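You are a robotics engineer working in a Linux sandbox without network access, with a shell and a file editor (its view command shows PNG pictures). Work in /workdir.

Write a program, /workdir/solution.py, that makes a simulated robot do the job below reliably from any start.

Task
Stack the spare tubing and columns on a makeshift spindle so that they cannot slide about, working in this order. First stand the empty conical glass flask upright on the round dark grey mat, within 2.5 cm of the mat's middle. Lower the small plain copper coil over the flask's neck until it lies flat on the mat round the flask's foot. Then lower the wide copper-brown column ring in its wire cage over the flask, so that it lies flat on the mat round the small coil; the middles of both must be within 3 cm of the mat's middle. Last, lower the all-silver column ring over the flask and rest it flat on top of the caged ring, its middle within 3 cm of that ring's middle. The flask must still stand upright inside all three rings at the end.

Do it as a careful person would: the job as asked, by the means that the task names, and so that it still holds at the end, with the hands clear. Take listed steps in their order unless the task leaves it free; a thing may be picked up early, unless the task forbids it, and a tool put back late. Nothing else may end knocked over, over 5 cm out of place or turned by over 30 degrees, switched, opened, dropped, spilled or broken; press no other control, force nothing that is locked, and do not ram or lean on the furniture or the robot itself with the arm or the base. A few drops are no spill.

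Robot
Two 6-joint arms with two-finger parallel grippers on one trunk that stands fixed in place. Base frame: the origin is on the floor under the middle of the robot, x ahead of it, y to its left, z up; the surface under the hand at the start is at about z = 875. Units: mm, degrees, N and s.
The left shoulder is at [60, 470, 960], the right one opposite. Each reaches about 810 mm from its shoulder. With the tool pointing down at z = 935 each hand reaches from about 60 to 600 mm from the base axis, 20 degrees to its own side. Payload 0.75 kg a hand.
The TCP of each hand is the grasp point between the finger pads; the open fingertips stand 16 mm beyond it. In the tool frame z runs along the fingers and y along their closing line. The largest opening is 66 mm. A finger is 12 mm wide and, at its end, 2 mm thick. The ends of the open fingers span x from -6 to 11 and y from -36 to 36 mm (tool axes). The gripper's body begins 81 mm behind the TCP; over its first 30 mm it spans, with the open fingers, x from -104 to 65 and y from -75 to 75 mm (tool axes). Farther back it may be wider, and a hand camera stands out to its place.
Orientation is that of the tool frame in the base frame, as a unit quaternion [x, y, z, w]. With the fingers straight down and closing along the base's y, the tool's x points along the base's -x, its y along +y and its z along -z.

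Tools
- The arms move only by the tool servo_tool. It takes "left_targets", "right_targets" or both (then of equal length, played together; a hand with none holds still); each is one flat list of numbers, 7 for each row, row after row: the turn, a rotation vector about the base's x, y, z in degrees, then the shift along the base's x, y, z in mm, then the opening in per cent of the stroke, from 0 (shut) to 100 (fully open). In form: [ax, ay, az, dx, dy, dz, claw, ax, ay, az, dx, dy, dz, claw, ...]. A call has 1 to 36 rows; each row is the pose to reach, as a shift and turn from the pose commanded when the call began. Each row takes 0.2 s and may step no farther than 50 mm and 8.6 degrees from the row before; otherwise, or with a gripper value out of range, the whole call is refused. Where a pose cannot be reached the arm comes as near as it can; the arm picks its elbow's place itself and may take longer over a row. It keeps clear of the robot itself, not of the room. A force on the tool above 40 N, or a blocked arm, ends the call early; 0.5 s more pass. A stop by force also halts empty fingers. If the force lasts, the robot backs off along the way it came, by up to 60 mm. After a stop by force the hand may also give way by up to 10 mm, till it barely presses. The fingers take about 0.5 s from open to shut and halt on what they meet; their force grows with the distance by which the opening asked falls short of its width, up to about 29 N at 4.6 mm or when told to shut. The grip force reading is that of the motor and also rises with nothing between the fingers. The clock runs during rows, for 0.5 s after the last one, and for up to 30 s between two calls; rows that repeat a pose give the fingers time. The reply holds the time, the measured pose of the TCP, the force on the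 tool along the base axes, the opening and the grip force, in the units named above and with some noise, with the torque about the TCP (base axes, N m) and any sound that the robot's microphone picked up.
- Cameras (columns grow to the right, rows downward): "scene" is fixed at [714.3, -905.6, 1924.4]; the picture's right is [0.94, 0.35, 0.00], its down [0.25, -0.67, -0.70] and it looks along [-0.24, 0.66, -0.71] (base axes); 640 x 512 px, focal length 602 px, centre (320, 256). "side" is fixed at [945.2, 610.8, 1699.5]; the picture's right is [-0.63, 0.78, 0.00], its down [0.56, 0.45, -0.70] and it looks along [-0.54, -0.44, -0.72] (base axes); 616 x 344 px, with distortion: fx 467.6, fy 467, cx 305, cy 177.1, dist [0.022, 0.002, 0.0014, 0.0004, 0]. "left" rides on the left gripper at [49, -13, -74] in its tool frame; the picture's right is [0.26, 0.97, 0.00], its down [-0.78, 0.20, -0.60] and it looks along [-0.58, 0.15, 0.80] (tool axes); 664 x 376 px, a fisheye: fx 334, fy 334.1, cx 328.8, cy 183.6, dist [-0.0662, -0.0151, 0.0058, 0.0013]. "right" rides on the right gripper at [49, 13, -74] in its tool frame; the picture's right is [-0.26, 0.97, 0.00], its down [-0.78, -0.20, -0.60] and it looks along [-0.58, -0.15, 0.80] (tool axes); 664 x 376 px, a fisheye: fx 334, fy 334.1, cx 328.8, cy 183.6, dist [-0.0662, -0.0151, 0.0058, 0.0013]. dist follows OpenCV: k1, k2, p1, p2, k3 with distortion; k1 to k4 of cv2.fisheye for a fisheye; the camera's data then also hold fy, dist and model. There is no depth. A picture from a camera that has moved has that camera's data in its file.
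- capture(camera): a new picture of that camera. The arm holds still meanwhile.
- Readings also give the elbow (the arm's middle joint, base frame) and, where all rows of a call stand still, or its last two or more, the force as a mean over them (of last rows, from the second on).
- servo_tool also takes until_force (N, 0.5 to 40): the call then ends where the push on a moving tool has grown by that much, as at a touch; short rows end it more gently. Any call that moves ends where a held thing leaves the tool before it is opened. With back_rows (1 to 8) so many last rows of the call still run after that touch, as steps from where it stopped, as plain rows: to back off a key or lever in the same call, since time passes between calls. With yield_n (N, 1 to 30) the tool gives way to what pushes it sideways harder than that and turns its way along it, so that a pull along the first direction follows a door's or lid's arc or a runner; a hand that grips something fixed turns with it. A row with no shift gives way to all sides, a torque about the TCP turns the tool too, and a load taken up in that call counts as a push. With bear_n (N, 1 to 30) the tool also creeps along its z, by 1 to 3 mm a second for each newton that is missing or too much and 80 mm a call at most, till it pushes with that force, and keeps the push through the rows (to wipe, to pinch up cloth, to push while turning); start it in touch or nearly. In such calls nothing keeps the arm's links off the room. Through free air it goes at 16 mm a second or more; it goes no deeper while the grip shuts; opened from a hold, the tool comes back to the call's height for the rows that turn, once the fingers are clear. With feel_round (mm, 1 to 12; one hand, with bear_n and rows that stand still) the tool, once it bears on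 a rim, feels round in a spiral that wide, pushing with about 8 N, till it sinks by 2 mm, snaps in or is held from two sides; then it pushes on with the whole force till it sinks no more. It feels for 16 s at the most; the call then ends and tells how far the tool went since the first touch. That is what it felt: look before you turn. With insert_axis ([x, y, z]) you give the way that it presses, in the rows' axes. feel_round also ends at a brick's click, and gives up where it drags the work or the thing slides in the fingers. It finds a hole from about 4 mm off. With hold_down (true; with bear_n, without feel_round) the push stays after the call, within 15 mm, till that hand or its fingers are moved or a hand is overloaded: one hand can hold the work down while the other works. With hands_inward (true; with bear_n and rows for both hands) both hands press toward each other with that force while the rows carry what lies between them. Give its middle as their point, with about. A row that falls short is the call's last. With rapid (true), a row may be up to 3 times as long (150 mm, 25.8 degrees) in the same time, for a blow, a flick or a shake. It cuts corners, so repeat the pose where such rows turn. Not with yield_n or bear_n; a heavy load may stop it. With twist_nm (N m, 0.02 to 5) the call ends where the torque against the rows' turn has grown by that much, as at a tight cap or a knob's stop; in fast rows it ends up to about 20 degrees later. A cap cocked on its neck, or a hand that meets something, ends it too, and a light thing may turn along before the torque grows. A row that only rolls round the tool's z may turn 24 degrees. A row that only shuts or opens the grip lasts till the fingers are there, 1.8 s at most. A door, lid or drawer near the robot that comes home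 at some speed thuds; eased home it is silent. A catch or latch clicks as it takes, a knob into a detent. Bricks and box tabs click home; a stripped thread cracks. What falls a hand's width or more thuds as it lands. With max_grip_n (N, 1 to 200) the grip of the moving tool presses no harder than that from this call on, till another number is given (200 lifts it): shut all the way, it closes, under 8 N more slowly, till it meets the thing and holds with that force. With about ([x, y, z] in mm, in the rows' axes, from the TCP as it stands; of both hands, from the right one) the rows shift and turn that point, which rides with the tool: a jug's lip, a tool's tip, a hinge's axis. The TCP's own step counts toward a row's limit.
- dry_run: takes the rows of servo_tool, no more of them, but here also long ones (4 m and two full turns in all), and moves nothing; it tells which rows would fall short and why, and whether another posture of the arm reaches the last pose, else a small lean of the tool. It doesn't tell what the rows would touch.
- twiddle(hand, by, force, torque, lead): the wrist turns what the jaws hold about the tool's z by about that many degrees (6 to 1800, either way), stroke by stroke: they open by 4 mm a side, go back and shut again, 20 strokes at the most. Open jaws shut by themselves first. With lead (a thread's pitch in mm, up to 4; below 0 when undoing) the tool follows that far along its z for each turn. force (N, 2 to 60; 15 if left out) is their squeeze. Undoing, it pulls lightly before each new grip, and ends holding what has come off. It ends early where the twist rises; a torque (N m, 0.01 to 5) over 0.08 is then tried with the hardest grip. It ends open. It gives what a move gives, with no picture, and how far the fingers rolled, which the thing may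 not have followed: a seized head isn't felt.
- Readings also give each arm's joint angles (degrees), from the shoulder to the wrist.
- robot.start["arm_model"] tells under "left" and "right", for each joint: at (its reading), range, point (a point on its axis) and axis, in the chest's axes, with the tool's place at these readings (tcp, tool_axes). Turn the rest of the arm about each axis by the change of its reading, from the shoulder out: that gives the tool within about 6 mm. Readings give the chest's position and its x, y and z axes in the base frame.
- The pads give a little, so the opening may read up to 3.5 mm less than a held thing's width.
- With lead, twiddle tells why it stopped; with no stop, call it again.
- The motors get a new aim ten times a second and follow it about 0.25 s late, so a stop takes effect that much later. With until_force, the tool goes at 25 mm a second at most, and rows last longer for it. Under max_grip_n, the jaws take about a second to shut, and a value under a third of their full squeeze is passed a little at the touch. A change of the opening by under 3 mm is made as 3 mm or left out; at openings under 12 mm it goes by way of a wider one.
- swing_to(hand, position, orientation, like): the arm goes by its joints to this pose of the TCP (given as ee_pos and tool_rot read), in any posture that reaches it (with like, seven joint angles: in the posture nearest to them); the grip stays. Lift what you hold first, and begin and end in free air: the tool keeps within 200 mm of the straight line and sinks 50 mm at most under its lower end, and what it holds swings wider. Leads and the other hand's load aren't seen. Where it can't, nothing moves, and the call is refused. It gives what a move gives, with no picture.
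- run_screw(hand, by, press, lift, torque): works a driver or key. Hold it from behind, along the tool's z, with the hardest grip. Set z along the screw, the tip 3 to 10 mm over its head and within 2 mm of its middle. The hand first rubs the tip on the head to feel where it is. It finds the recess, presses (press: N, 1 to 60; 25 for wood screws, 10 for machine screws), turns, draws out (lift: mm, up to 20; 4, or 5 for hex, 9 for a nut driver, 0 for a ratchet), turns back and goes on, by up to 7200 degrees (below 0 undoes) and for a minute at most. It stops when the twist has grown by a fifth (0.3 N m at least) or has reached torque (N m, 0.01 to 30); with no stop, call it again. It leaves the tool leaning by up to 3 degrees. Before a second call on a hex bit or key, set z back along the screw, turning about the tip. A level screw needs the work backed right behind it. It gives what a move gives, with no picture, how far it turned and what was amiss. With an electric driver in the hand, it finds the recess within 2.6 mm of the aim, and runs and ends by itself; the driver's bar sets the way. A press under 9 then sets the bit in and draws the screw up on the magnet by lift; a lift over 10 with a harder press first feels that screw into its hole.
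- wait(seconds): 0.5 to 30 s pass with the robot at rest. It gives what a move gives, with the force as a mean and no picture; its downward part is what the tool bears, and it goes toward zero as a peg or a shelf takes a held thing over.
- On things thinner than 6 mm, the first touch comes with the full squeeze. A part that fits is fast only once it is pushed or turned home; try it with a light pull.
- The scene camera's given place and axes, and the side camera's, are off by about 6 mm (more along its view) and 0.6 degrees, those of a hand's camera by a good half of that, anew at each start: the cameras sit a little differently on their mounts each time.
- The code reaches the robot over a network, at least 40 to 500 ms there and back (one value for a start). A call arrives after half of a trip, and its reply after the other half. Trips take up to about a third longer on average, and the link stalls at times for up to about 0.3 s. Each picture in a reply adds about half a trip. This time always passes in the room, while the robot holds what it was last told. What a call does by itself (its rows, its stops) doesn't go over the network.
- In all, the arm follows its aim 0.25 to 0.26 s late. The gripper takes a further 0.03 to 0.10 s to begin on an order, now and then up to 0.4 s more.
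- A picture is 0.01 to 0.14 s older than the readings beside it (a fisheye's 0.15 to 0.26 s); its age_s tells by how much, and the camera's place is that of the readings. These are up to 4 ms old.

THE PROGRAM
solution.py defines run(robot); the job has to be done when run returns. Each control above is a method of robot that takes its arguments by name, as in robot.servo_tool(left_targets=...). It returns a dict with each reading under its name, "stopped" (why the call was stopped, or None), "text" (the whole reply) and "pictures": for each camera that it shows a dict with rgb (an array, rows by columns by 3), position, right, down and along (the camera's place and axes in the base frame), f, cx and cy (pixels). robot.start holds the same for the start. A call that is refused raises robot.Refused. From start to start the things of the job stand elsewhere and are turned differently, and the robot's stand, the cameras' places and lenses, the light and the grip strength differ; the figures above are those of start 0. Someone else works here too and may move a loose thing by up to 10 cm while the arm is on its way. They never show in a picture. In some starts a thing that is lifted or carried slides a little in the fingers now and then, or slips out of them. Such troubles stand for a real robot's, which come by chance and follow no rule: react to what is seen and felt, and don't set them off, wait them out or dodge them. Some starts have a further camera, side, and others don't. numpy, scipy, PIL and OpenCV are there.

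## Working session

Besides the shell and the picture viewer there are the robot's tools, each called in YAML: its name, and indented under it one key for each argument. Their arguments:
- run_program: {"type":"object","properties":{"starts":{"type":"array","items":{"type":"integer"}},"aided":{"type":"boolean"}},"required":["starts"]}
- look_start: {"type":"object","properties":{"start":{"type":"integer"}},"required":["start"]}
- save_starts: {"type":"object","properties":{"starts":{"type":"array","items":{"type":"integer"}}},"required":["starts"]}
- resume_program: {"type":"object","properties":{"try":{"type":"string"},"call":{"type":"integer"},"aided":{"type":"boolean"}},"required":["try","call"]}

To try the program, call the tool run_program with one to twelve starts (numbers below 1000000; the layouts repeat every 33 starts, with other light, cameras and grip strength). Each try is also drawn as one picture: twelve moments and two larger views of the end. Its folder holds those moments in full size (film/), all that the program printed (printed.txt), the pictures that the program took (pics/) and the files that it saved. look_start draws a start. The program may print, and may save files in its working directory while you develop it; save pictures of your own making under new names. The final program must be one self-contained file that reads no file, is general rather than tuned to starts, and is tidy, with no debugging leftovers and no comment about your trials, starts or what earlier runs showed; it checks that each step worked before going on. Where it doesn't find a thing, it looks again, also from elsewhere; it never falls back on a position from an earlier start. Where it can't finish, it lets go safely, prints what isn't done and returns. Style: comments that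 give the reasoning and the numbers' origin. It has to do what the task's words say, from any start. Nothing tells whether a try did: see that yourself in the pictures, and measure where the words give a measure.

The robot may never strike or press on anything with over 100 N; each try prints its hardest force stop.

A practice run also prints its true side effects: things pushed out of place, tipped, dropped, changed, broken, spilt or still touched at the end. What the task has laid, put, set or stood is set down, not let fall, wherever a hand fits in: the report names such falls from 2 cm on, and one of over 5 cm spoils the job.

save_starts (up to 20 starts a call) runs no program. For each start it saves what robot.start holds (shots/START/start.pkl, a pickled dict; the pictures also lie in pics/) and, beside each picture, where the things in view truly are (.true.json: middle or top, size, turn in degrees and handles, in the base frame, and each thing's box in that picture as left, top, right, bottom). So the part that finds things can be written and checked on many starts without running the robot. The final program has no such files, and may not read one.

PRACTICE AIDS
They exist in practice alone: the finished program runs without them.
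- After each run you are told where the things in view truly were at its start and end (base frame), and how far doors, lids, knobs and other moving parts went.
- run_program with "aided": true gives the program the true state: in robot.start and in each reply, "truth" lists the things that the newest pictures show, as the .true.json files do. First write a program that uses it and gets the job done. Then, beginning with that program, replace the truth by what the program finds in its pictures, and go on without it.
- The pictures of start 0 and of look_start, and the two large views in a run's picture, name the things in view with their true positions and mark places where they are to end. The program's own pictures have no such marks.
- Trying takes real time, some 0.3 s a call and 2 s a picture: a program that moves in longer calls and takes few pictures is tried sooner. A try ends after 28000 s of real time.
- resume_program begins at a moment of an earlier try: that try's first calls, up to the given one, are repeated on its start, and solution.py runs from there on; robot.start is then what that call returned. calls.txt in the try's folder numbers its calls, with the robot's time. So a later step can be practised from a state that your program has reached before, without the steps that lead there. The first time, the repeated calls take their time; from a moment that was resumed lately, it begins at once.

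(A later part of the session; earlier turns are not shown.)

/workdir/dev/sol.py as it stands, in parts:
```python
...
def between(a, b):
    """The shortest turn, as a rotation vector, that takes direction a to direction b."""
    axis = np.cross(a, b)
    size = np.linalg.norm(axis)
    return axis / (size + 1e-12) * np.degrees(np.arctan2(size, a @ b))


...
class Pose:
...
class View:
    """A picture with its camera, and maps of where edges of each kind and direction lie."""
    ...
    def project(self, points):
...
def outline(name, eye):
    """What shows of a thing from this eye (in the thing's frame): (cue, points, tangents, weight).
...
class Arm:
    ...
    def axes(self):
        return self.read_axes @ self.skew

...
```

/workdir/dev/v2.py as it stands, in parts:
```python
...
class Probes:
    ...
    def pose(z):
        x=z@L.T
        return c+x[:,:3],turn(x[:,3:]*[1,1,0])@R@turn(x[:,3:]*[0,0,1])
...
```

```bash
cd /workdir && cat dev/wrap.py && cat solution.py && ls dev runs && cat dev/base.py dev/mont.py
```

```text
"""dev harness: runs dev/sol.py with logging"""
import sys,pickle,time,os,traceback; sys.path.insert(0,'/workdir/dev')
import numpy as np, cv2
import sol
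np.set_printoptions(suppress=True,linewidth=220,precision=1)
NM={'flask':'conical flask','mat':'mouse mat','coil':'tubing coil','cage':'capillary column','silver':'packed column'}
LOG=None;truth={};state={'n':0,'clock':0}
def log(*a): print(*a,file=LOG,flush=True)
def where():
    f=sys._getframe(2);n=[]
    while f:
        if f.f_code.co_filename.endswith('sol.py') and f.f_code.co_name[0]!='<' and f.f_code.co_name not in('run','bring','servo','follow','attempt'): n.append(f.f_code.co_name)
        f=f.f_back
    return '/'.join(n[::-1])
class Proxy:
    def __init__(s,r): s._r=r;s.start=r.start;s.Refused=r.Refused;s.note(r.start)
    def note(s,r):
        for t in r.get('truth',[]):
            for k,v in NM.items():
                if t['name']==v: truth[k]=t
    def __getattr__(s,k):
        f=getattr(s._r,k)
        def g(**kw):
            r=f(**kw);s.note(r);state['n']+=1
            if k=='capture':
                p=r['pictures'][kw['camera']];p['_id']=state['n']
            else:
                side='left' if 'left_targets' in kw or kw.get('hand')=='left' else 'right'
                extra=' '.join(f"{n}:{','.join(str(int(x)) for x in t['centre'][:2])},{int(t['foot_top_z'][0])},t{t['tilt']}" for n,t in truth.items() if n in('flask',state.get('name')))
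                log(f"#{state['n']} {r['clock']:.0f}s {where()} {side[0]} n{len(kw.get(side+'_targets',[]))//7}",np.array(r[side+'_ee_pos']),'F',np.array(r[side+'_force']),'w',r[side+'_width'],r[side+'_grasp_force'],'q',np.array(r[side+'_joint angles'])[[0,1,3,4,5,6]].round().astype(int),r['stopped'] or '',extra, [l for l in r['text'].split('\n') if 'sound' in l.lower() or 'thud' in l.lower() or 'short' in l] or '')
            return r
        return g
def draw(view,name,pose,im,col=None,S=1.5):
    for kind,P,T,wt in sol.outline(name,(view.origin-pose.place)@pose.axes):
        for u in view.project(pose.place+P@pose.axes.T):
            if np.abs(u).max()<3000: cv2.circle(im,tuple(((u+0.5)*S*4-2).astype(int).tolist()),4,col or (0,255,0),-1,cv2.LINE_AA,2)
FITS=[]
def install():
    vi=sol.View.__init__
    def init(s,p): vi(s,p);s.pic=p;s.im=None
    sol.View.__init__=init
    f0=sol.fit
    def fit(view,name,guess,spread,*a,**k):
        t0=time.time();r=f0(view,name,guess,spread,*a,**k)
        if view.fisheye:
            tr=''
            if name in truth:
                t=truth[name];tr=f"true-off {r.place-np.array(t['centre'])+[0,0,t['size'][2]/2]} t{t['tilt']}"
            log(f"   fit#{view.pic.get('_id')} {where()} {name} {r.place} d{r.place-guess.place} tilt {sol.between(sol.UP,r.axes[:,2])[:2]} m {r.match:.2f} s {r.seen:.2f} {tr}")
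            if view.im is None: view.im=cv2.resize(view.pic['rgb'][:,:,::-1],None,fx=1.5,fy=1.5,interpolation=cv2.INTER_CUBIC)
            draw(view,name,r,view.im,(0,255,0) if r.match>sol.GOOD_MATCH else (0,0,255))
            os.makedirs('ov',exist_ok=True);cv2.imwrite(f"ov/{view.pic.get('_id',0):03d}.jpg",view.im)
            FITS.append(dict(id=view.pic.get('_id'),pic=view.pic,origin=view.origin,axes=view.axes,visible=np.packbits(view.visible>0),name=name,guess=(guess.place,guess.axes),spread=spread,res=(r.place,r.axes,r.match,r.seen),truth=dict(truth),where=where()))
        return r
    sol.fit=fit
    p0=sol.Job.pick
    def pick(s,arm,name,*a,**k): state['name']=name; return p0(s,arm,name,*a,**k)
    sol.Job.pick=pick
    s0=sol.Job.survey
    def survey(s,*a,**k):
        r=s0(s,*a,**k);log('survey',{n:(p.place[:2].round().tolist(),round(p.evidence,2)) for n,p in s.things.items()});return r
    sol.Job.survey=survey
    e0=sol.Setback.__init__
    def e(s,*a): log('!!',where(),*a);e0(s,*a)
    sol.Setback.__init__=e
def run(robot):
    global LOG
    LOG=open('log.txt','w');install()
    try: sol.run(Proxy(robot))
    except Exception: log(traceback.format_exc()); raise
    finally: pickle.dump(FITS,open('fits.pkl','wb'))
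import sys; sys.path.insert(0,'/workdir/dev')
from wrap import run
dev:
__pycache__
arm2.py
base.py
c1.png
c2.png
c3.png
c4.png
crops.py
f_cage.png
f_coil.png
f_flask.png
f_silver.png
fit1.pkl
fric.py
grip.py
m1.png
m2.png
mont.py
o1.txt
o2.txt
plan1.py
reach.py
sol.py
summ.py
t1.py
t2.py
t3.py
t4.py
t5.py
t6.py
t7.py
t8.py
v2.py
vis.py
wrap.py

runs:
003_start0
004_start0
005_start1
005_start2
006_start1
007_start0
007_start4
import pickle, json, glob, numpy as np, cv2
from scipy.spatial.transform import Rotation as Rot
def truth(s):
    T={}
    for f in glob.glob(f'/workdir/shots/{s}/pics/*.true.json'):
        for t in json.load(open(f))['things']:
            T[t['name']]=t
    return T
def start(s): return pickle.load(open(f'/workdir/shots/{s}/start.pkl','rb'))
def loadpic(path):
    d=json.load(open(path[:-4]+'.json')); d['rgb']=cv2.imread(path)[:,:,::-1].copy(); return d
class Cam:
    def __init__(s,p):
        s.p=np.array(p['position'],float)
        M=np.array([p['right'],p['down'],p['along']],float).T
        u,_,vt=np.linalg.svd(M); s.R=u@vt
        s.f=p['f'];s.fy=p.get('fy',s.f);s.cx=p['cx'];s.cy=p['cy'];s.model=p.get('model');s.dist=p.get('dist');s.rgb=p['rgb']
    def pix(s,X):
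        x,y,z=X[...,0],X[...,1],X[...,2]
        if s.model=='fisheye':
            r=np.hypot(x,y)+1e-9; t=np.arctan2(r,z); k=s.dist; t2=t*t
            d=t*(1+t2*(k[0]+t2*(k[1]+t2*(k[2]+t2*k[3]))))/r
            a,b=x*d,y*d
        else:
            a,b=x/z,y/z
            if s.dist is not None:
                k1,k2,p1,p2,k3=s.dist; r2=a*a+b*b; g=1+r2*(k1+r2*(k2+r2*k3))
                a,b=a*g+2*p1*a*b+p2*(r2+2*a*a), b*g+p1*(r2+2*b*b)+2*p2*a*b
        return np.stack([s.f*a+s.cx,s.fy*b+s.cy],-1)
    def proj(s,P): return s.pix((np.asarray(P,float)-s.p)@s.R)
    def ray(s,uv):
        uv=np.asarray(uv,float); a=(uv[...,0]-s.cx)/s.f; b=(uv[...,1]-s.cy)/s.fy
        if s.model=='fisheye':
            d=np.hypot(a,b)+1e-9; t=d.copy(); k=s.dist
            for _ in range(20): t2=t*t; t=d/(1+t2*(k[0]+t2*(k[1]+t2*(k[2]+t2*k[3]))))
            v=np.stack([a/d*np.sin(t),b/d*np.sin(t),np.cos(t)],-1)
        else:
            v=np.stack([a,b,np.ones_like(a)],-1)
            for _ in range(8):
                e=s.pix(v)-uv; v[...,0]-=e[...,0]/s.f; v[...,1]-=e[...,1]/s.fy
            v/=np.linalg.norm(v,axis=-1,keepdims=True)
        return v@s.R.T
    def onplane(s,uv,z):
        d=s.ray(uv); return s.p+d*((z-s.p[2])/d[...,2])[...,None]
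def circ(c,r,z,n=90):
    a=np.arange(n)*2*np.pi/n
    return np.stack([c[0]+r*np.cos(a),c[1]+r*np.sin(a),np.full(n,z)],-1)
def toolR(az,lean=0,tilt=0):
    "az: azimuth the D405 side (tool -x) points to; lean: about tool y, fingers toward az; tilt about tool x"
    R=Rot.from_euler('z',az,degrees=True).as_matrix()@np.diag([-1.,1,-1])
    return R@Rot.from_euler('x',tilt,degrees=True).as_matrix()@Rot.from_euler('y',-lean,degrees=True).as_matrix()
class Arm:
    def __init__(s,robot,side):
        s.r=robot;s.side=side;s.last=robot.start
        s.p=np.array(robot.start[side+'_ee_pos'],float);s.R=Rot.from_quat(robot.start[side+'_tool_rot']).as_matrix();s.claw=100
    def go(s,p=None,R=None,claw=None,step=30,hold=1,**kw):
        p=s.p if p is None else np.array(p,float);R=s.R if R is None else R;claw=s.claw if claw is None else claw
        d=p-s.p; w=Rot.from_matrix(R@s.R.T).as_rotvec(degrees=True)
        n=int(max(1,np.ceil(np.linalg.norm(d)/step),np.ceil(np.linalg.norm(w)/7)))
        n=min(n,36-hold)
        rows=[]
        for i in list(range(1,n+1))+[n]*hold: rows+=list(w*i/n)+list(d*i/n)+[claw]
        s.last=s.r.servo_tool(**{s.side+'_targets':[float(x) for x in rows]},**kw)
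        s.p,s.R,s.claw=p,R,claw
        m=np.array(s.last[s.side+'_ee_pos']);Rm=Rot.from_quat(s.last[s.side+'_tool_rot']).as_matrix()
        print(s.side,'cmd',p.round(1),'err',(m-p).round(1),Rot.from_matrix(Rm@R.T).as_rotvec(degrees=True).round(1),'F',s.last[s.side+'_force'],'w',s.last[s.side+'_width'],s.last[s.side+'_grasp_force'],s.last[s.side+'_joint angles'],s.last['stopped'],flush=True)
        return s.last
class Log:
    def __init__(s,robot): s.r=robot; s.L=[]
    def cap(s,cam,tag,arm=None):
        p=s.r.capture(camera=cam)['pictures'][cam]
        e={'cam':cam,'tag':tag,'pic':p}
        if arm is not None: e['read']={k:v for k,v in arm.last.items() if k not in('pictures','text')}
        s.L.append(e); pickle.dump(s.L,open('log.pkl','wb'))
def Rz(a): c,s=np.cos(a),np.sin(a); return np.array([[c,-s,0],[s,c,0],[0,0,1]])
def Ry(a): c,s=np.cos(a),np.sin(a); return np.array([[c,0,s],[0,1,0],[-s,0,c]])
SH={'left':np.array([60,470,960.]),'right':np.array([60,-470,960.])}
L1,L2,L3=305.8,300.0,199.7
def fk(side,q):
    q=np.radians(q)
    A=Rz(q[0]); b=q[1]+q[2]
    R=A@Ry(b)@Rz(q[3])@Ry(q[4])@Rz(q[5])
    return SH[side]+A@(L1*Ry(q[1]+np.radians(11.2))[:,2]+L2*Ry(b)[:,2])+L3*R[:,2],R
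def ik(side,p,R):
    w=p-L3*R[:,2]-SH[side]; az=np.arctan2(w[1],w[0]); r=np.hypot(w[0],w[1]); d=np.linalg.norm(w)
    bend=np.arccos(np.clip((d*d-L1*L1-L2*L2)/(2*L1*L2),-1,1))
    a=np.arctan2(r,w[2])-np.arctan2(L2*np.sin(bend),L1+L2*np.cos(bend))
    M=(Rz(az)@Ry(a+bend)).T@R
    return np.degrees([az,a-np.radians(11.2),bend+np.radians(11.2),np.arctan2(M[1,2],M[0,2]),np.arccos(M[2,2]),np.arctan2(M[2,1],-M[2,0])])
def readq(side,r):
    q=np.array(r[side+'_joint angles'])[[0,1,3,4,5,6]]
    return q*np.array([-1,1,1,-1,1,-1]) if side=='left' else q
import sys, cv2, numpy as np
def mont(files, out, cols=3, w=640, labels=None):
    ims=[]
    for i,f in enumerate(files):
        im=cv2.imread(f) if isinstance(f,str) else f
        if im is None: im=np.zeros((100,100,3),np.uint8)
        h=int(im.shape[0]*w/im.shape[1])
        im=cv2.resize(im,(w,h),interpolation=cv2.INTER_AREA if w<im.shape[1] else cv2.INTER_CUBIC)
        cv2.putText(im,labels[i] if labels else (f if isinstance(f,str) else str(i)),(4,14),0,0.45,(0,255,255),1)
        ims.append(im)
    H=max(i.shape[0] for i in ims)
    ims=[np.pad(i,((0,H-i.shape[0]),(0,0),(0,0))) for i in ims]
    while len(ims)%cols: ims.append(np.zeros_like(ims[0]))
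    cv2.imwrite(out,np.vstack([np.hstack(ims[i:i+cols]) for i in range(0,len(ims),cols)]))
if __name__=='__main__':
    mont(sys.argv[4:],sys.argv[1],int(sys.argv[2]),int(sys.argv[3]))
```

```bash
cd /workdir && sed -n 325,575p dev/sol.py
```

```text
        return float(visible[0] @ self.weights)


def doubt(lever, tip, swing=0.0, shift=1.0, slide=0.0, spin=0.0):
    """How far a guessed pose may be off, as a matrix from six unit normals to shift and turn.

    The thing may tip and swing (degrees) about a pivot from which it lies at `lever`, shift any
    way, slide level (mm) and spin about its own axis.  All are standard deviations.
    """
    causes = np.zeros((6, 9))
    causes[:3, :3] = np.cross(np.diag(np.radians([tip, tip, swing])), lever).T
    causes[3:5, :2] = np.eye(2) * tip
    causes[:3, 3:6] = np.diag([np.hypot(shift, slide)] * 2 + [shift])
    causes[3:, 6:] = np.diag([0.05, 0.05, spin + 0.05])
    return np.linalg.cholesky(causes @ causes.T)


def fit(view, name, guess, spread, tries=1500):
    """The pose near the guess at which the outline lies best on the picture's edges."""
    def poses(z):
        x = z @ spread.T
        return guess.place + x[:, :3], turn(x[:, 3:] * [1, 1, 0]) @ guess.axes @ turn(x[:, 3:] * [0, 0, 1])

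    # Parallel wires make many near misses, so many starts are drawn and the best followed together.
    z = np.random.default_rng(0).normal(0, 1.2, (tries, 6))
    z[0] = 0
    probes = Probes(view, name, guess.place, guess.axes)
    z = z[np.argsort(-probes.score(*poses(z), 3))[:max(6, tries // 40)]]
    for reaches, keep in (((4, 3, 3, 2, 2, 2, 1.5, 1.5, 1.5, 1, 1, 1), 6),
                          ((2, 1.5, 1.5, 1, 1, 1, 1, 1, 0.75, 0.75, 0.75), 1)):
        places, axes = poses(z[0] + 0.1 * np.eye(7, 6, -1))
        probes = Probes(view, name, places[0], axes[0])
        pixels = probes.pixels(places, axes)
        slopes = np.sum((pixels[1:] - pixels[0]) * probes.normals, 2) / np.sum(probes.normals ** 2, 1) / 0.1
        for reach in reaches:
            # Each probe is pulled across its edge to what lies within reach; least squares does the rest.
            steps = np.linspace(-2 * reach, 2 * reach, int(4 * reach) + 1, dtype=np.float32)
            pixels = probes.pixels(*poses(z)) + steps[:, None, None, None] * probes.normals
            pull = probes.read(pixels.reshape(-1, *pixels.shape[2:]), None).reshape(pixels.shape[:3]) ** 3
            pull *= np.exp(-0.5 * (steps / reach) ** 2)[:, None, None]
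            total = pull.sum(0)
            offset = np.tensordot(steps, pull, 1) / (total + 1e-6)
            weight = total / (total + 0.15) * probes.weights * 600 / reach ** 2
            stiffness = (slopes * weight[:, None]) @ slopes.T + np.eye(6)
            z = z + 1.6 * np.linalg.solve(stiffness, ((weight * offset) @ slopes.T - z)[..., None])[..., 0]
        z = z[np.argsort(0.0005 * np.sum(z * z, 1) - probes.score(*poses(z), 0))[:keep]]
    places, axes = poses(z)
    probes = Probes(view, name, places[0], axes[0])
    seen = probes.seen(places[0], axes[0])
    return Pose(places[0], axes[0], float(probes.score(places, axes, 0)[0]) / max(seen, 0.2), seen)


def search(view, name, area, z, count):
    """The likeliest places of a thing that lies flat at height z within an area, best first."""
    distance = np.linalg.norm(at_height(area.mean(0), z) - view.origin)
    step = max(3.0, 1.8 * distance / view.focal[0])  # under two pixels
    n = max(8, int(0.12 * distance / step))  # the outline hardly changes over a tile this wide
    offsets = (np.arange(n) - (n - 1) / 2) * step
    tile = np.array([(x, y, 0) for x in offsets for y in offsets])
    places, spins, scores = [], [], []
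    for x in np.arange(area[0, 0], area[1, 0], n * step) + n * step / 2:
        for y in np.arange(area[0, 1], area[1, 1], n * step) + n * step / 2:
            for spin in range(0, 180, 30) if name == "mat" else (0,):
                middle, axes = np.array([x, y, z]), about_z(spin)
                places.append(middle + tile)
                spins += [spin] * len(tile)
                scores.append(Probes(view, name, middle, axes).score(middle + tile, axes, 2))
    places, scores = np.vstack(places), np.concatenate(scores)
    best = []
    for _ in range(count):
        i = np.argmax(scores)
        best.append(Pose(places[i], about_z(spins[i])))
        scores[apart(places, places[i]) < 20] = -1
    return best


# -------------------------------------------------------------------------------------- arms

UPPER_ARM, FOREARM, WRIST = 305.8, 300.0, 199.7  # link lengths, from the arm model
SHOULDER_OFFSET = 11.2  # the upper arm's slant at a shoulder reading of 0
FRICTION = np.array([0.1, 0.85, 0.35, 0.1, 0.1, 0.1])  # each joint stops this far short of its aim
FINGERS_DOWN = np.diag([-1.0, 1.0, -1.0])
STROKE = 66.0

# Corners of one finger in tool axes, y counted from its pad, as the hand's camera shows it.
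FINGER = np.array([(x, y, z) for z, xs, ys in ((17, (-4, 10), (-1, 3)), (-25, (-22, 20), (2, 24)),
                                               (-45, (-32, 31), (4, 31)), (-58, (-32, 31), (5, 31)),
                                               (-75, (-24, 24), (6, 31))) for x in xs for y in ys], float)
# What sticks out of the open hand: fingertips, finger roots, the rail's ends and the two cameras.
HAND = np.array([(x, side * y, z) for side in (1, -1) for x, y, z in (
    (0, 26, 16), (-30, 55, -45), (30, 55, -45), (-20, 83, -81), (20, 83, -81),
    (-104, 25, -81), (-60, 25, -81), (65, 30, -74))], float)


class Arm:
    """One arm.  Its orientations are the true ones, as far as its camera has told them."""

    def __init__(self, robot, side):
        self.robot, self.side = robot, side
        self.sign = 1 if side == "left" else -1
        self.shoulder = np.array([60.0, 470.0 * self.sign, 960.0])
        self.skew = np.eye(3)  # from the hand's orientation as read to the true one, in tool axes
        self.last_way = np.zeros(6)  # the way each joint last turned
        self.opening = STROKE
        self.take_readings(robot.start)

    def take_readings(self, reply):
        self.place = np.array(reply[self.side + "_ee_pos"], float)
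        self.read_axes = Rotation.from_quat(reply[self.side + "_tool_rot"]).as_matrix()
        self.width = reply[self.side + "_width"]
        self.push = reply[self.side + "_force"][2]

    @property
    def axes(self):
        return self.read_axes @ self.skew

    def stretch(self, place, axes):
        """Distance from the shoulder to the wrist."""
        return np.linalg.norm(place - WRIST * (axes @ self.skew.T)[:, 2] - self.shoulder)

    def joints(self, place, axes):
        axes = axes @ self.skew.T
        wrist = place - WRIST * axes[:, 2] - self.shoulder
        cosine = (wrist @ wrist - UPPER_ARM ** 2 - FOREARM ** 2) / (2 * UPPER_ARM * FOREARM)
        bend = np.arccos(np.clip(cosine, -1, 1))
        slant = (np.arctan2(np.hypot(*wrist[:2]), wrist[2])
                 - np.arctan2(FOREARM * np.sin(bend), UPPER_ARM + FOREARM * np.cos(bend)))
        arm = np.degrees([np.arctan2(wrist[1], wrist[0]), slant, bend])
        m = (about_z(arm[0]) @ about_y(arm[1] + arm[2])).T @ axes
        return np.append(arm, np.degrees([np.arctan2(m[1, 2], m[0, 2]), np.arccos(np.clip(m[2, 2], -1, 1)),
                                          np.arctan2(m[2, 1], -m[2, 0])]))

    def reading_at(self, q):
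        upper = about_z(q[0]) @ about_y(q[1])
        fore = upper @ about_y(q[2])
        axes = fore @ about_z(q[3]) @ about_y(q[4]) @ about_z(q[5])
        return self.shoulder + UPPER_ARM * upper[:, 2] + FOREARM * fore[:, 2] + WRIST * axes[:, 2], axes

    def servo(self, rows, **options):
        reply = self.robot.servo_tool(**{self.side + "_targets": np.ravel(rows).tolist()}, **options)
        self.take_readings(reply)
        if reply["stopped"]:
            self.last_way = np.zeros(6)
            raise Setback(f"the {self.side} arm was stopped: {reply['stopped']}")

    def follow(self, path):
        """Go through poses.  Each joint's aim leads by its friction, so that it arrives."""
        last = self.joints(self.place, self.axes)
        origin, origin_axes = self.reading_at(last + FRICTION * self.last_way)
        rows = []
        for place, axes in path:
            q = self.joints(place, axes)
            turns = np.abs(q - last) > 0.12
            self.last_way, last = np.where(turns, np.sign(q - last), self.last_way), np.where(turns, q, last)
            aim, aim_axes = self.reading_at(q + FRICTION * self.last_way)
            rows.append([*turn_vector(aim_axes @ origin_axes.T), *(aim - origin), 100 * self.opening / STROKE])
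        self.servo(rows + rows[-1:])  # the repeated row lets the hand come to rest for a picture

    def move(self, place, axes=None, step=25, carried=np.zeros(3)):
        """Go straight to a pose; `carried` (tool axes) is the point that keeps to the line."""
        axes = self.axes if axes is None else axes
        start, start_axes = self.place + self.axes @ carried, self.axes
        # Turn about the vertical the way round that keeps the hand's last joint within its range.
        change = self.joints(place, axes) - self.joints(self.place, start_axes)
        wanted = change[0] - change[5]
        yaw = np.degrees(np.arctan2(*axes[1::-1, 1]) - np.arctan2(*start_axes[1::-1, 1]))
        yaw += 360 * np.round((wanted - yaw) / 360)
        rest = turn_vector(about_z(-yaw) @ axes @ start_axes.T)
        shift = place + axes @ carried - start
        angle = np.hypot(yaw, np.linalg.norm(rest))
        length = np.linalg.norm(shift) + np.radians(angle) * np.linalg.norm(carried)
        count = int(max(length / step, angle / 6)) + 1
        path = []
        for share in np.arange(1, count + 1) / count:
            turned = about_z(share * yaw) @ turn(share * rest) @ start_axes
            path.append((start + share * shift - turned @ carried, turned))
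        for first in range(0, count, 25):
            self.follow(path[first:first + 25])

    def settle(self, place, axes, step=25, carried=np.zeros(3)):
        """Move, and make up for what the soft joints leave undone."""
        for _ in range(3):
            self.move(place, axes, step, carried)
            miss = np.linalg.norm(self.place - place)
            if miss < 2.5:
                return
            if self.place[2] - place[2] > 8 and self.push > 20:
                break
        if miss > 8:
            raise Setback(f"the {self.side} hand stays {miss:.0f} mm short of its aim")

    def rise(self, z, step=25):
        if self.place[2] < z - 5:
            self.move(at_height(self.place, z), step=step)

    def grip(self, opening, squeeze=200):
        self.opening = opening
        self.servo([[0, 0, 0, 0, 0, 0, 100 * opening / STROKE]] * 3, max_grip_n=squeeze)

    def look(self):
        view = View(self.robot.capture(camera=self.side)["pictures"][self.side])
        view.rotate(self.axes @ self.read_axes.T, self.place)
        for side in (1, -1):
            view.hide(self.place + ((FINGER + [0, self.width / 2, 0]) * [1, side, 1]) @ self.axes.T)
        return view

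    def level_by(self, view, pose):
        """Take the tilt of a thing that lies flat as the hand's own error, and correct both."""
        fix = turn(between(pose.axes[:, 2], UP))
        self.skew = self.read_axes.T @ fix @ self.axes
        view.rotate(fix, self.place)
        return pose.moved(self.place - fix @ self.place, fix)

    def usual_hold(self, name):
        """Pose of a thing in the tool frame when it is held as intended.

        The pads' middle line lies at x = 2.  A ring lies on the side away from the hand's camera,
        which leaves the camera a free view of it.
        """
        kind = KINDS[name]
        axes = (FINGERS_DOWN @ about_y(kind.lean)).T
        pinched = np.array([2, self.sign * kind.wall, kind.grip_depth])
        return Pose(pinched - kind.grip_height * axes[:, 2], axes)

    def strain(self, place, axes, limit):
        """Cost of a pose: low in the middle of the arm's range, infinite outside it."""
        stretch, q = self.stretch(place, axes), self.joints(place, axes)
        if stretch > limit or abs(q[5]) > 165 or abs(q[3]) > 80 or not 15 < q[4] < 110:
            return np.inf
        return ((max(stretch - 470, 0) / 80) ** 2 + (max(350 - stretch, 0) / 60) ** 2
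                + (max(abs(q[5]) - 130, 0) / 50) ** 2)


def hand_pose(hold, place, azimuth):
    """Pose of the hand at which a thing with this hold stands level at a place."""
    axes = about_z(azimuth) @ FINGERS_DOWN @ turn(between(hold.axes[:, 2], -UP))
    return place - axes @ hold.place, axes


# --------------------------------------------------------------------------------------- job

GOOD_MATCH = 0.22  # a thing's own outline scores 0.3 to 0.6, clutter under 0.2
FULL_STRETCH = 598  # of 606 mm; a plan made from afar keeps 15 mm more in hand
OVER_LIP = BENCH + 3 + 106 + 15  # a ring's underside on its way over the flask


def found(pose):
    return pose.match > GOOD_MATCH and pose.seen > 0.2


class Job:
```

```bash
cd /workdir && cut -c1-260 runs/007_start0/log.txt | tail -45; ls runs/007_start0 runs/007_start0/ov runs/007_start4/ov
```

```text
   fit#6 pick/sight/find_near/refind flask [504.9 209.6 869.5] d[-16.8   1.   -7.2] tilt [-1.5  2.8] m 0.35 s 1.00 true-off [-7.1  5.6 -5.5] t0
#7 27s pick/settle/move l n2 [ 510.4  212.2 1004.1] F [ 14.  -14.9   1.8] w 58.0 0.0 q [  41   15   91  -41   53 -109]  flask:512,204,875,t0 
   fit#8 pick/sight/find_near/refind flask [512.2 214.5 871.3] d[-0.3  0.8  2.1] tilt [0.2 0. ] m 0.41 s 1.00 true-off [ 0.2 10.5 -3.7] t0
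#9 29s pick/settle/move l n5 [509.  216.2 965. ] F [ 1.1 -3.4  6.7] w 58.0 0.1 q [  41   16   97  -46   46 -102]  flask:512,204,875,t0 
#10 31s pick/settle/move l n2 [509.7 214.2 962.4] F [-11.8  12.1  -2.9] w 58.0 0.0 q [  41   17   96  -45   46 -103]  flask:512,204,875,t0 
   fit#11 pick/sight/find_near/refind flask [512.9 215.6 872. ] d[0.6 1.6 0.7] tilt [-0. -0.] m 0.47 s 1.00 true-off [ 0.9 11.6 -3. ] t0
#12 34s pick/grip l n3 [510.6 213.3 962.9] F [-5.   5.  -0.5] w 25.0 12.1 q [  41   17   96  -45   47 -103]  flask:512,203,875,t1 
#13 36s pick/move l n4 [509.4 212.2 985.8] F [ 3.  -1.8 -8.5] w 25.0 12.9 q [  41   16   93  -42   50 -107]  flask:511,203,898,t1 
   fit#14 pick/check_hold flask [510.7 214.5 895.3] d[-1.4  0.1 -0.1] tilt [1.2 0.1] m 0.43 s 0.59 true-off [ 0.7 11.5 -3.7] t1
#15 38s stack/move l n2 [ 508.8  211.4 1005.1] F [-0.4  1.  -8.6] w 25.0 13.0 q [  41   15   91  -40   52 -110]  flask:510,203,917,t1 
#16 42s stack/carry/settle/move l n14 [ 440.3  -15.  1001.2] F [-11.6  18.8  -5.1] w 25.0 12.7 q [  57   29   69  -22   45 -142]  flask:437,-23,910,t2 
#17 43s stack/carry/settle/move l n2 [ 440.5  -17.4 1006.2] F [-12.1  19.3  -5.4] w 25.0 12.9 q [  57   29   68  -23   46 -142]  flask:438,-25,916,t2 
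   fit#18 stack/aim/check_hold flask [442.7 -17.9 915.1] d[ 0.5  0.3 -0.5] tilt [ 0.2 -0.4] m 0.47 s 0.59 true-off [ 4.7  7.1 -1.9] t2
   fit#18 stack/aim/find_near/refind mat [447.5 -12.9 874.8] d[5.7 5.2 2.2] tilt [-0.2 -0.4] m 0.53 s 0.44 true-off [5.5 3.1 0.3] t0
#19 45s stack/carry/settle/move l n2 [ 445.1  -14.  1000.6] F [ 12.2 -22.7   1.7] w 25.0 12.8 q [  56   29   69  -22   45 -143]  flask:442,-21,909,t2 
#20 47s stack/carry/settle/move l n2 [ 445.7  -12.2 1004.9] F [  7.8 -12.5  -2.5] w 25.0 12.8 q [  56   29   69  -22   45 -143]  flask:443,-19,914,t1 
#21 48s stack/set_down/carry/settle/move l n4 [444.9  -8.7 981.7] F [ 3.4 -7.2  5.5] w 25.0 13.1 q [  56   29   74  -25   40 -140]  flask:441,-17,891,t1 
#22 50s stack/set_down/carry/settle/move l n2 [444.5  -9.8 979. ] F [-10.3  17.3  -1.9] w 25.0 13.1 q [  56   29   74  -25   40 -139]  flask:441,-19,889,t1 
#23 51s stack/set_down/carry/settle/move l n2 [444.8 -11.2 976.9] F [-11.2  18.2  -3.7] w 25.0 12.8 q [  56   29   74  -25   40 -140]  flask:441,-20,886,t1 
#24 52s stack/set_down/move l n2 [444.9 -12.4 974.5] F [-7.8 11.   0.2] w 25.0 12.9 q [  56   30   73  -25   40 -139]  flask:441,-21,884,t1 
#25 53s stack/set_down/move l n2 [444.1 -13.2 971.2] F [ 2.3 -4.2  5.4] w 25.0 12.6 q [  56   30   74  -25   40 -139]  flask:440,-22,880,t1 
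#26 55s stack/set_down/grip l n3 [444.1 -13.2 970.5] F [ 0.2 -1.8  4.3] w 45.0 0.1 q [  56   30   74  -25   40 -140]  flask:440,-21,878,t0 
#27 57s stack/set_down/move l n5 [ 444.4  -15.6 1010.3] F [-0.9  2.2 -9.5] w 45.0 0.1 q [  57   29   67  -22   47 -144]  flask:440,-21,878,t0 
#28 58s stack/set_down/move l n3 [ 445.   -15.9 1038.1] F [ 0.4  0.3 -9. ] w 45.0 0.0 q [  57   29   62  -20   52 -146]  flask:440,-21,878,t0 
   fit#29 inspect/refind flask [443.8 -17.8 875.9] d[-1.4 -3.7 -4.2] tilt [-1.1 -0. ] m 0.35 s 1.00 true-off [ 3.8  3.2 -2.1] t0
   fit#29 inspect/refind mat [445.8 -10.9 875.1] d[2.  3.7 2.2] tilt [ 0.3 -0.3] m 0.49 s 0.48 true-off [3.8 5.1 0.6] t0
#30 63s pick/move l n13 [ 286.8  238.4 1049.4] F [  6.1 -12.1   2.9] w 36.9 0.1 q [ 63  -5 104 -30  88 -74]  flask:440,-21,878,t0 coil:324,204,875,t0 
   fit#31 pick/sight/find_near/refind coil [309.  217.8 869.4] d[-16.3  14.1  -5.7] tilt [2.8 3.7] m 0.45 s 0.76 true-off [-15.   13.8  -5.6] t0
#32 66s pick/settle/move l n6 [281.2 247.6 940.3] F [-0.9 -2.4  6.2] w 36.9 0.0 q [ 61   1 117 -27  73 -68]  flask:440,-21,878,t0 coil:324,204,875,t0 
#33 67s pick/settle/move l n2 [282.7 244.8 936.2] F [-6.2 11.3 -0.3] w 36.9 0.0 q [ 61   2 117 -27  72 -68]  flask:440,-21,878,t0 coil:324,204,875,t0 
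   fit#34 pick/sight/find_near/refind coil [321.3 213.  873.7] d[0.6 4.  1.2] tilt [-1.1 -0.2] m 0.47 s 0.71 true-off [-2.7  9.  -1.3] t0
#35 70s pick/settle/move l n5 [284.1 248.7 892.8] F [ 0.1 -3.6  7.5] w 36.9 0.1 q [ 60   5 122 -29  63 -64]  flask:440,-21,878,t0 coil:324,204,875,t0 
   fit#36 pick/sight/find_near/refind coil [321.8 215.6 873.1] d[0.7 1.3 0.2] tilt [ 0.3 -1.2] m 0.51 s 0.68 true-off [-2.2 11.6 -1.9] t0
#37 72s pick/grip l n3 [285.1 249.1 892.2] F [ 2.2 -4.7  7.9] w 8.6 28.4 q [ 60   5 122 -29  63 -64]  flask:440,-21,878,t0 coil:323,204,875,t0 
#38 74s pick/move l n4 [283.3 248.3 915. ] F [ -0.5   0.7 -11.6] w 8.6 29.4 q [ 60   3 120 -28  67 -67]  flask:440,-21,878,t0 coil:322,204,897,t0 
   fit#39 pick/check_hold coil [319.  214.8 894.7] d[-1.6 -0.3  0.1] tilt [-0. -0.] m 0.52 s 0.51 true-off [-3.  10.8 -3.3] t0
#40 77s stack/move l n6 [ 285.4  246.  1018.2] F [  0.4   1.4 -11.3] w 8.6 29.4 q [ 60  -4 107 -25  85 -76]  flask:440,-21,878,t0 coil:325,205,1002,t0 
#41 81s stack/carry/settle/move l n14 [ 448.8   34.6 1012.9] F [-16.9  22.6  -9.7] w 8.6 29.5 q [  54   35   51  -17   76 -140]  flask:440,-21,878,t0 coil:439,-17,984,t5 
#42 82s stack/carry/settle/move l n2 [ 451.9   34.  1019.6] F [-4.3  8.7 -9.2] w 8.6 29.0 q [  54   35   50  -18   76 -140]  flask:440,-21,878,t0 coil:443,-18,992,t5 
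   fit#43 stack/aim/check_hold coil [444.3 -13.8 999.5] d[-0.6  0.6  0.2] tilt [ 1.  -0.9] m 0.53 s 0.49 true-off [1.3 4.2 0.5] t5
   fit#43 stack/aim/find_near/refind flask [439.9 -22.5 881. ] d[-3.9 -7.8  5.1] tilt [-2.3  0.3] m 0.34 s 0.16 true-off [-0.1 -1.5  3. ] t0
   fit#43 stack/aim/find_near/refind flask [ 447.5 -157.2  879.3] d[  3.2 -14.    3.4] tilt [ 0.1 -2.4] m 0.08 s 0.71 true-off [   7.5 -136.2    1.3] t0
   fit#43 stack/aim/find_near/refind flask [440.1 -22.9 878.7] d[-1.2  0.3  2.8] tilt [-1.6  0. ] m 0.28 s 0.16 true-off [ 0.1 -1.9  0.7] t0
   fit#43 stack/aim/find_near/refind flask [439.7 -22.1 882.7] d[-13.6 -25.9   6.8] tilt [-3.3  0.8] m 0.29 s 0.15 true-off [-0.3 -1.1  4.7] t0
!! stack/aim the flask is not under the hand
runs/007_start0:
calls.txt
film
film.png
fits.pkl
log.txt
ov
pics
printed.txt
solution.py

runs/007_start0/ov:
006.jpg
008.jpg
011.jpg
014.jpg
018.jpg
029.jpg
031.jpg
034.jpg
036.jpg
039.jpg
043.jpg

runs/007_start4/ov:
006.jpg
010.jpg
013.jpg
016.jpg
021.jpg
033.jpg
035.jpg
037.jpg
040.jpg
045.jpg
047.jpg
057.jpg
059.jpg
062.jpg
065.jpg
```

```bash
cd /workdir && python dev/mont.py dev/m1.png 2 800 runs/007_start0/ov/0{29,34,39,43}.jpg runs/007_start4/ov/0{57,59}.jpg
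```

```text
(no output)
```

View /workdir/dev/m1.png

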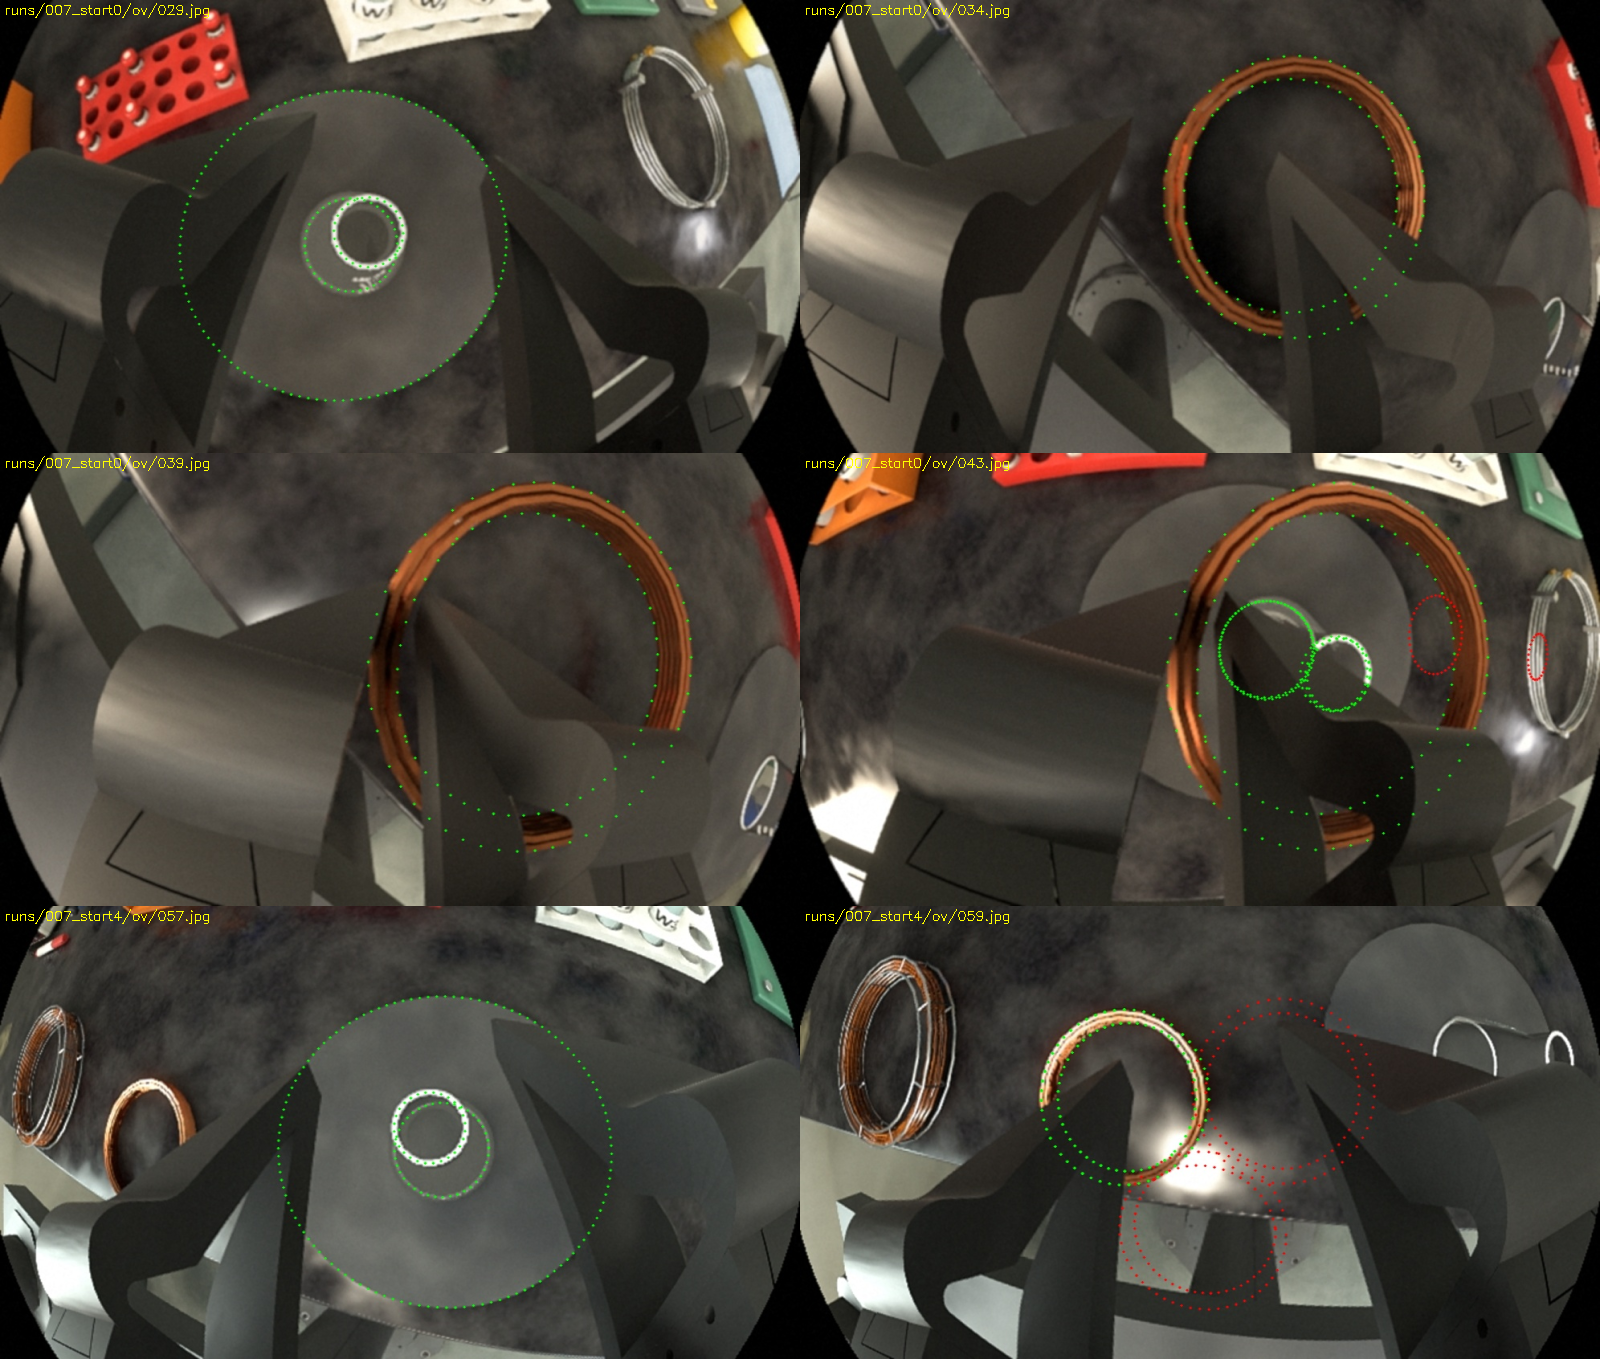

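```bash
cd /workdir && cat > dev/replay.py <<'EOF'
"""offline replay of logged hand fits"""
import sys,pickle,glob; sys.path.insert(0,'/workdir/dev')
import numpy as np, cv2, sol
np.set_printoptions(suppress=True,linewidth=220,precision=1)
def load(pats,name=None,where=None):
    for pat in pats:
        for f in sorted(glob.glob(f'/workdir/runs/{pat}/fits.pkl')):
            for e in pickle.load(open(f,'rb')):
                if (name is None or e['name']==name) and (where is None or where in e['where']):
                    e['run']=f.split('/')[-2]; yield e
def view(e):
    v=sol.View(e['pic']);v.origin=e['origin'];v.axes=e['axes']
    v.visible=np.float32(np.unpackbits(e['visible'])[:v.rows*v.cols].reshape(v.rows,v.cols));return v
def draw(v,name,pose,im,col=(0,255,0),S=1.5):
    for kind,P,T,wt in sol.outline(name,(v.origin-pose.place)@pose.axes):
        for u in v.project(pose.place+P@pose.axes.T):
            if np.abs(u).max()<3000: cv2.circle(im,tuple(((u+0.5)*S*4-2).astype(int).tolist()),4,col,-1,cv2.LINE_AA,2)
EOF
cat > dev/t9.py <<'EOF'
from replay import *
for e in load(['007_*'],'coil'):
    if e['res'][2]<0.12: continue
    out=f"{e['run']} {e['id']} "
    for k in (1,0.75,0.5,0):
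        v=view(e); rgb=np.float32(e['pic']['rgb'])
        red=v.channels['grey']*3-0  # recover channels
        sample = rgb[::4, ::4].reshape(-1, 3); high, low = sample.max(1), sample.min(1)
        dull = sample[(low > 20) & (high < 130) & (high < 1.6 * low)]
        rgb = rgb / np.median(dull / dull.mean(1, keepdims=True), 0)
        v.channels['copper']=np.maximum(rgb[...,0]-k*rgb[...,2],0)
        r=sol.fit(v,'coil',sol.Pose(*e['guess']),e['spread'])
        out+=f"| k{k} {r.place} {sol.between(sol.UP,r.axes[:,2])[:2]} {r.match:.2f} "
    print(out)
EOF
cd dev && python t9.py; grep -E "coil|!!" ../runs/007_start4/log.txt | cut -c1-220 | tail -22
python - <<'EOF'
import cv2,numpy as np,glob
import sys; sys.path.insert(0,'/workdir/dev')
from replay import *
ims=[]
for e in load(['007_start4'],'coil'):
    if e['res'][2]>0.12 and not any(i[0]==e['id'] for i in ims): ims.append((e['id'],e['pic']['rgb'][:,:,::-1][0:300,100:420]))
cv2.imwrite('/workdir/dev/m2.png',cv2.resize(np.hstack([i[1] for i in ims]),None,fx=1.7,fy=1.7,interpolation=cv2.INTER_CUBIC))
EOF
```

```text
007_start0 31 | k1 [309.  217.8 869.4] [2.8 3.7] 0.45 | k0.75 [309.  217.8 869.2] [2.9 3.8] 0.47 | k0.5 [309.  217.8 869. ] [3.1 3.9] 0.47 | k0 [309.  217.8 868.8] [3.2 3.9] 0.47 
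007_start0 34 | k1 [321.3 213.  873.7] [-1.1 -0.2] 0.47 | k0.75 [321.4 213.  873.5] [-1.  -0.5] 0.48 | k0.5 [321.4 212.9 873.3] [-0.8 -0.7] 0.49 | k0 [321.4 212.9 873. ] [-0.6 -1.2] 0.48 
007_start0 36 | k1 [321.8 215.6 873.1] [ 0.3 -1.2] 0.51 | k0.75 [321.8 215.5 873.1] [ 0.4 -1.4] 0.51 | k0.5 [321.8 215.5 873.1] [ 0.5 -1.6] 0.50 | k0 [321.8 215.5 873. ] [ 0.7 -1.9] 0.49 
007_start0 39 | k1 [319.  214.8 894.7] [-0. -0.] 0.52 | k0.75 [319.  214.8 894.7] [-0.  -0.2] 0.50 | k0.5 [319.  214.7 894.5] [-0.  -0.5] 0.49 | k0 [319.1 214.6 894.2] [ 0.1 -1.2] 0.44 
007_start0 43 | k1 [444.3 -13.8 999.5] [ 1.  -0.9] 0.53 | k0.75 [444.3 -13.8 999.7] [ 1.2 -1. ] 0.50 | k0.5 [444.2 -13.7 999.9] [ 1.4 -1.1] 0.47 | k0 [445.9 -16.9 996.5] [0.5 1.3] 0.42 
007_start4 59 | k1 [374.2 103.3 875.5] [-0.1  2.6] 0.23 | k0.75 [373.7 104.3 875.4] [0.9 0.6] 0.39 | k0.5 [374.  105.2 873.3] [2.2 0.3] 0.41 | k0 [374.1 105.6 872.3] [2.4 0.4] 0.39 
007_start4 59 | k1 [374.2 103.3 875.4] [-0.4  2. ] 0.23 | k0.75 [373.7 104.3 875.3] [0.8 0.4] 0.39 | k0.5 [374.  105.2 873.3] [2.1 0.2] 0.41 | k0 [374.1 105.6 872.3] [2.4 0.4] 0.39 
007_start4 62 | k1 [378.3 101.4 879.7] [ 5.  -2.5] 0.21 | k0.75 [377.4 102.7 878.4] [5.1 3.1] 0.25 | k0.5 [376.9 102.8 875.9] [ 1.5 -1.7] 0.37 | k0 [376.8 103.1 875.6] [ 1.5 -1.7] 0.40 
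007_start4 62 | k1 [378.3 101.9 879.5] [ 3.7 -1.2] 0.23 | k0.75 [377.4 102.7 878.4] [5.2 3.1] 0.25 | k0.5 [376.9 102.8 875.9] [ 1.4 -1.9] 0.37 | k0 [376.8 103.1 875.6] [ 1.5 -1.7] 0.40 
007_start4 65 | k1 [376.2 100.6 869.3] [-4.5  5.5] 0.20 | k0.75 [375.5  99.7 875.6] [-2.9 -0.2] 0.29 | k0.5 [375.5 100.1 874.1] [-2.3 -1.4] 0.45 | k0 [375.5 100.4 873.5] [-1.8 -1.6] 0.44 
007_start4 65 | k1 [376.2 100.6 869.2] [-4.5  5.5] 0.20 | k0.75 [375.5  99.7 875.6] [-2.9 -0. ] 0.29 | k0.5 [375.5 100.1 874.1] [-2.3 -1.4] 0.45 | k0 [375.5 100.4 873.5] [-1.8 -1.6] 0.44 
survey {'mat': ([413.0, -125.0], 0.46), 'flask': ([532.0, 123.0], 0.47), 'coil': ([384.0, 104.0], 0.47), 'cage': ([383.0, 346.0], 0.4), 'silver': ([425.0, -453.0], 0.39)}
#58 92s pick/move r n6 [ 385.6   37.3 1034.2] F [-12.7 -26.5 -10.1] w 38.4 0.1 q [  64   39   41  -22   79 -136]  flask:426,-124,878,t0 coil:373,106,875,t0 
   fit#59 pick/sight/find_near/refind coil [374.2 103.3 875.5] d[-9.7 -0.6  1.8] tilt [-0.1  2.6] m 0.23 s 0.69 true-off [ 1.2 -2.7  0.5] t0
   fit#59 pick/sight/find_near/refind coil [374.2 103.3 875.4] d[ 1.9 -1.1  1.7] tilt [-0.4  2. ] m 0.23 s 0.69 true-off [ 1.2 -2.7  0.4] t0
   fit#59 pick/sight/find_near/refind coil [291.4  42.1 872. ] d[  6.  -11.2  -1.7] tilt [-2.5  0.4] m 0.03 s 0.88 true-off [-81.6 -63.9  -3. ] t0
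   fit#59 pick/sight/find_near/refind coil [390.4   3.6 876.8] d[ 0.  -1.7  3.1] tilt [-0.6  0.2] m 0.04 s 0.60 true-off [  17.4 -102.4    1.8] t0
#60 95s pick/settle/move r n5 [387.9  50.4 941.2] F [1.7 3.7 5. ] w 38.4 0.1 q [  64   43   51  -20   68 -132]  flask:426,-124,878,t0 coil:373,106,875,t0 
#61 96s pick/settle/move r n2 [391.   55.5 939.8] F [-11.  -22.6  -3.1] w 38.4 0.1 q [  64   44   48  -20   68 -132]  flask:426,-124,878,t0 coil:373,106,875,t0 
   fit#62 pick/sight/find_near/refind coil [378.3 101.4 879.7] d[-1.3 -3.   4.1] tilt [ 5.  -2.5] m 0.21 s 0.70 true-off [ 5.3 -4.6  4.7] t0
   fit#62 pick/sight/find_near/refind coil [378.3 101.9 879.5] d[-1.8  3.   3.9] tilt [ 3.7 -1.2] m 0.23 s 0.70 true-off [ 5.3 -4.1  4.5] t0
   fit#62 pick/sight/find_near/refind coil [300.3  35.2 878.5] d[-1.8  2.3  2.9] tilt [0.3 1.8] m 0.05 s 0.30 true-off [-72.7 -70.8   3.5] t0
   fit#62 pick/sight/find_near/refind coil [408.7 213.4 884.9] d[-16.4  27.5   9.3] tilt [6.2 3.3] m 0.04 s 1.00 true-off [ 35.7 107.4   9.9] t0
#63 99s pick/settle/move r n5 [386.9  45.5 887.6] F [12.3 24.8 -2.4] w 38.4 0.1 q [  63   42   63  -22   54 -126]  flask:426,-124,878,t0 coil:373,106,875,t0 
#64 100s pick/settle/move r n2 [389.5  49.4 896.9] F [ 3.1  6.1 -7.3] w 38.4 0.1 q [  63   42   63  -23   54 -127]  flask:426,-124,878,t0 coil:373,106,875,t0 
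   fit#65 pick/sight/find_near/refind coil [376.2 100.6 869.3] d[-0.8  2.7 -7.6] tilt [-4.5  5.5] m 0.20 s 0.67 true-off [ 3.2 -5.4 -5.7] t0
   fit#65 pick/sight/find_near/refind coil [376.2 100.6 869.2] d[-1.3 -0.8 -7.7] tilt [-4.5  5.5] m 0.20 s 0.67 true-off [ 3.2 -5.4 -5.8] t0
   fit#65 pick/sight/find_near/refind coil [369.1 216.3 878. ] d[ 6.6 -2.1  1.1] tilt [-0.1  1.6] m 0.07 s 0.76 true-off [ -3.9 110.3   3. ] t0
   fit#65 pick/sight/find_near/refind coil [379.7 209.7 882. ] d[-3.8 -8.6  5. ] tilt [-2.2  5.5] m 0.08 s 0.84 true-off [  6.7 103.7   7. ] t0
!! pick/sight the copper coil is not under the hand
```

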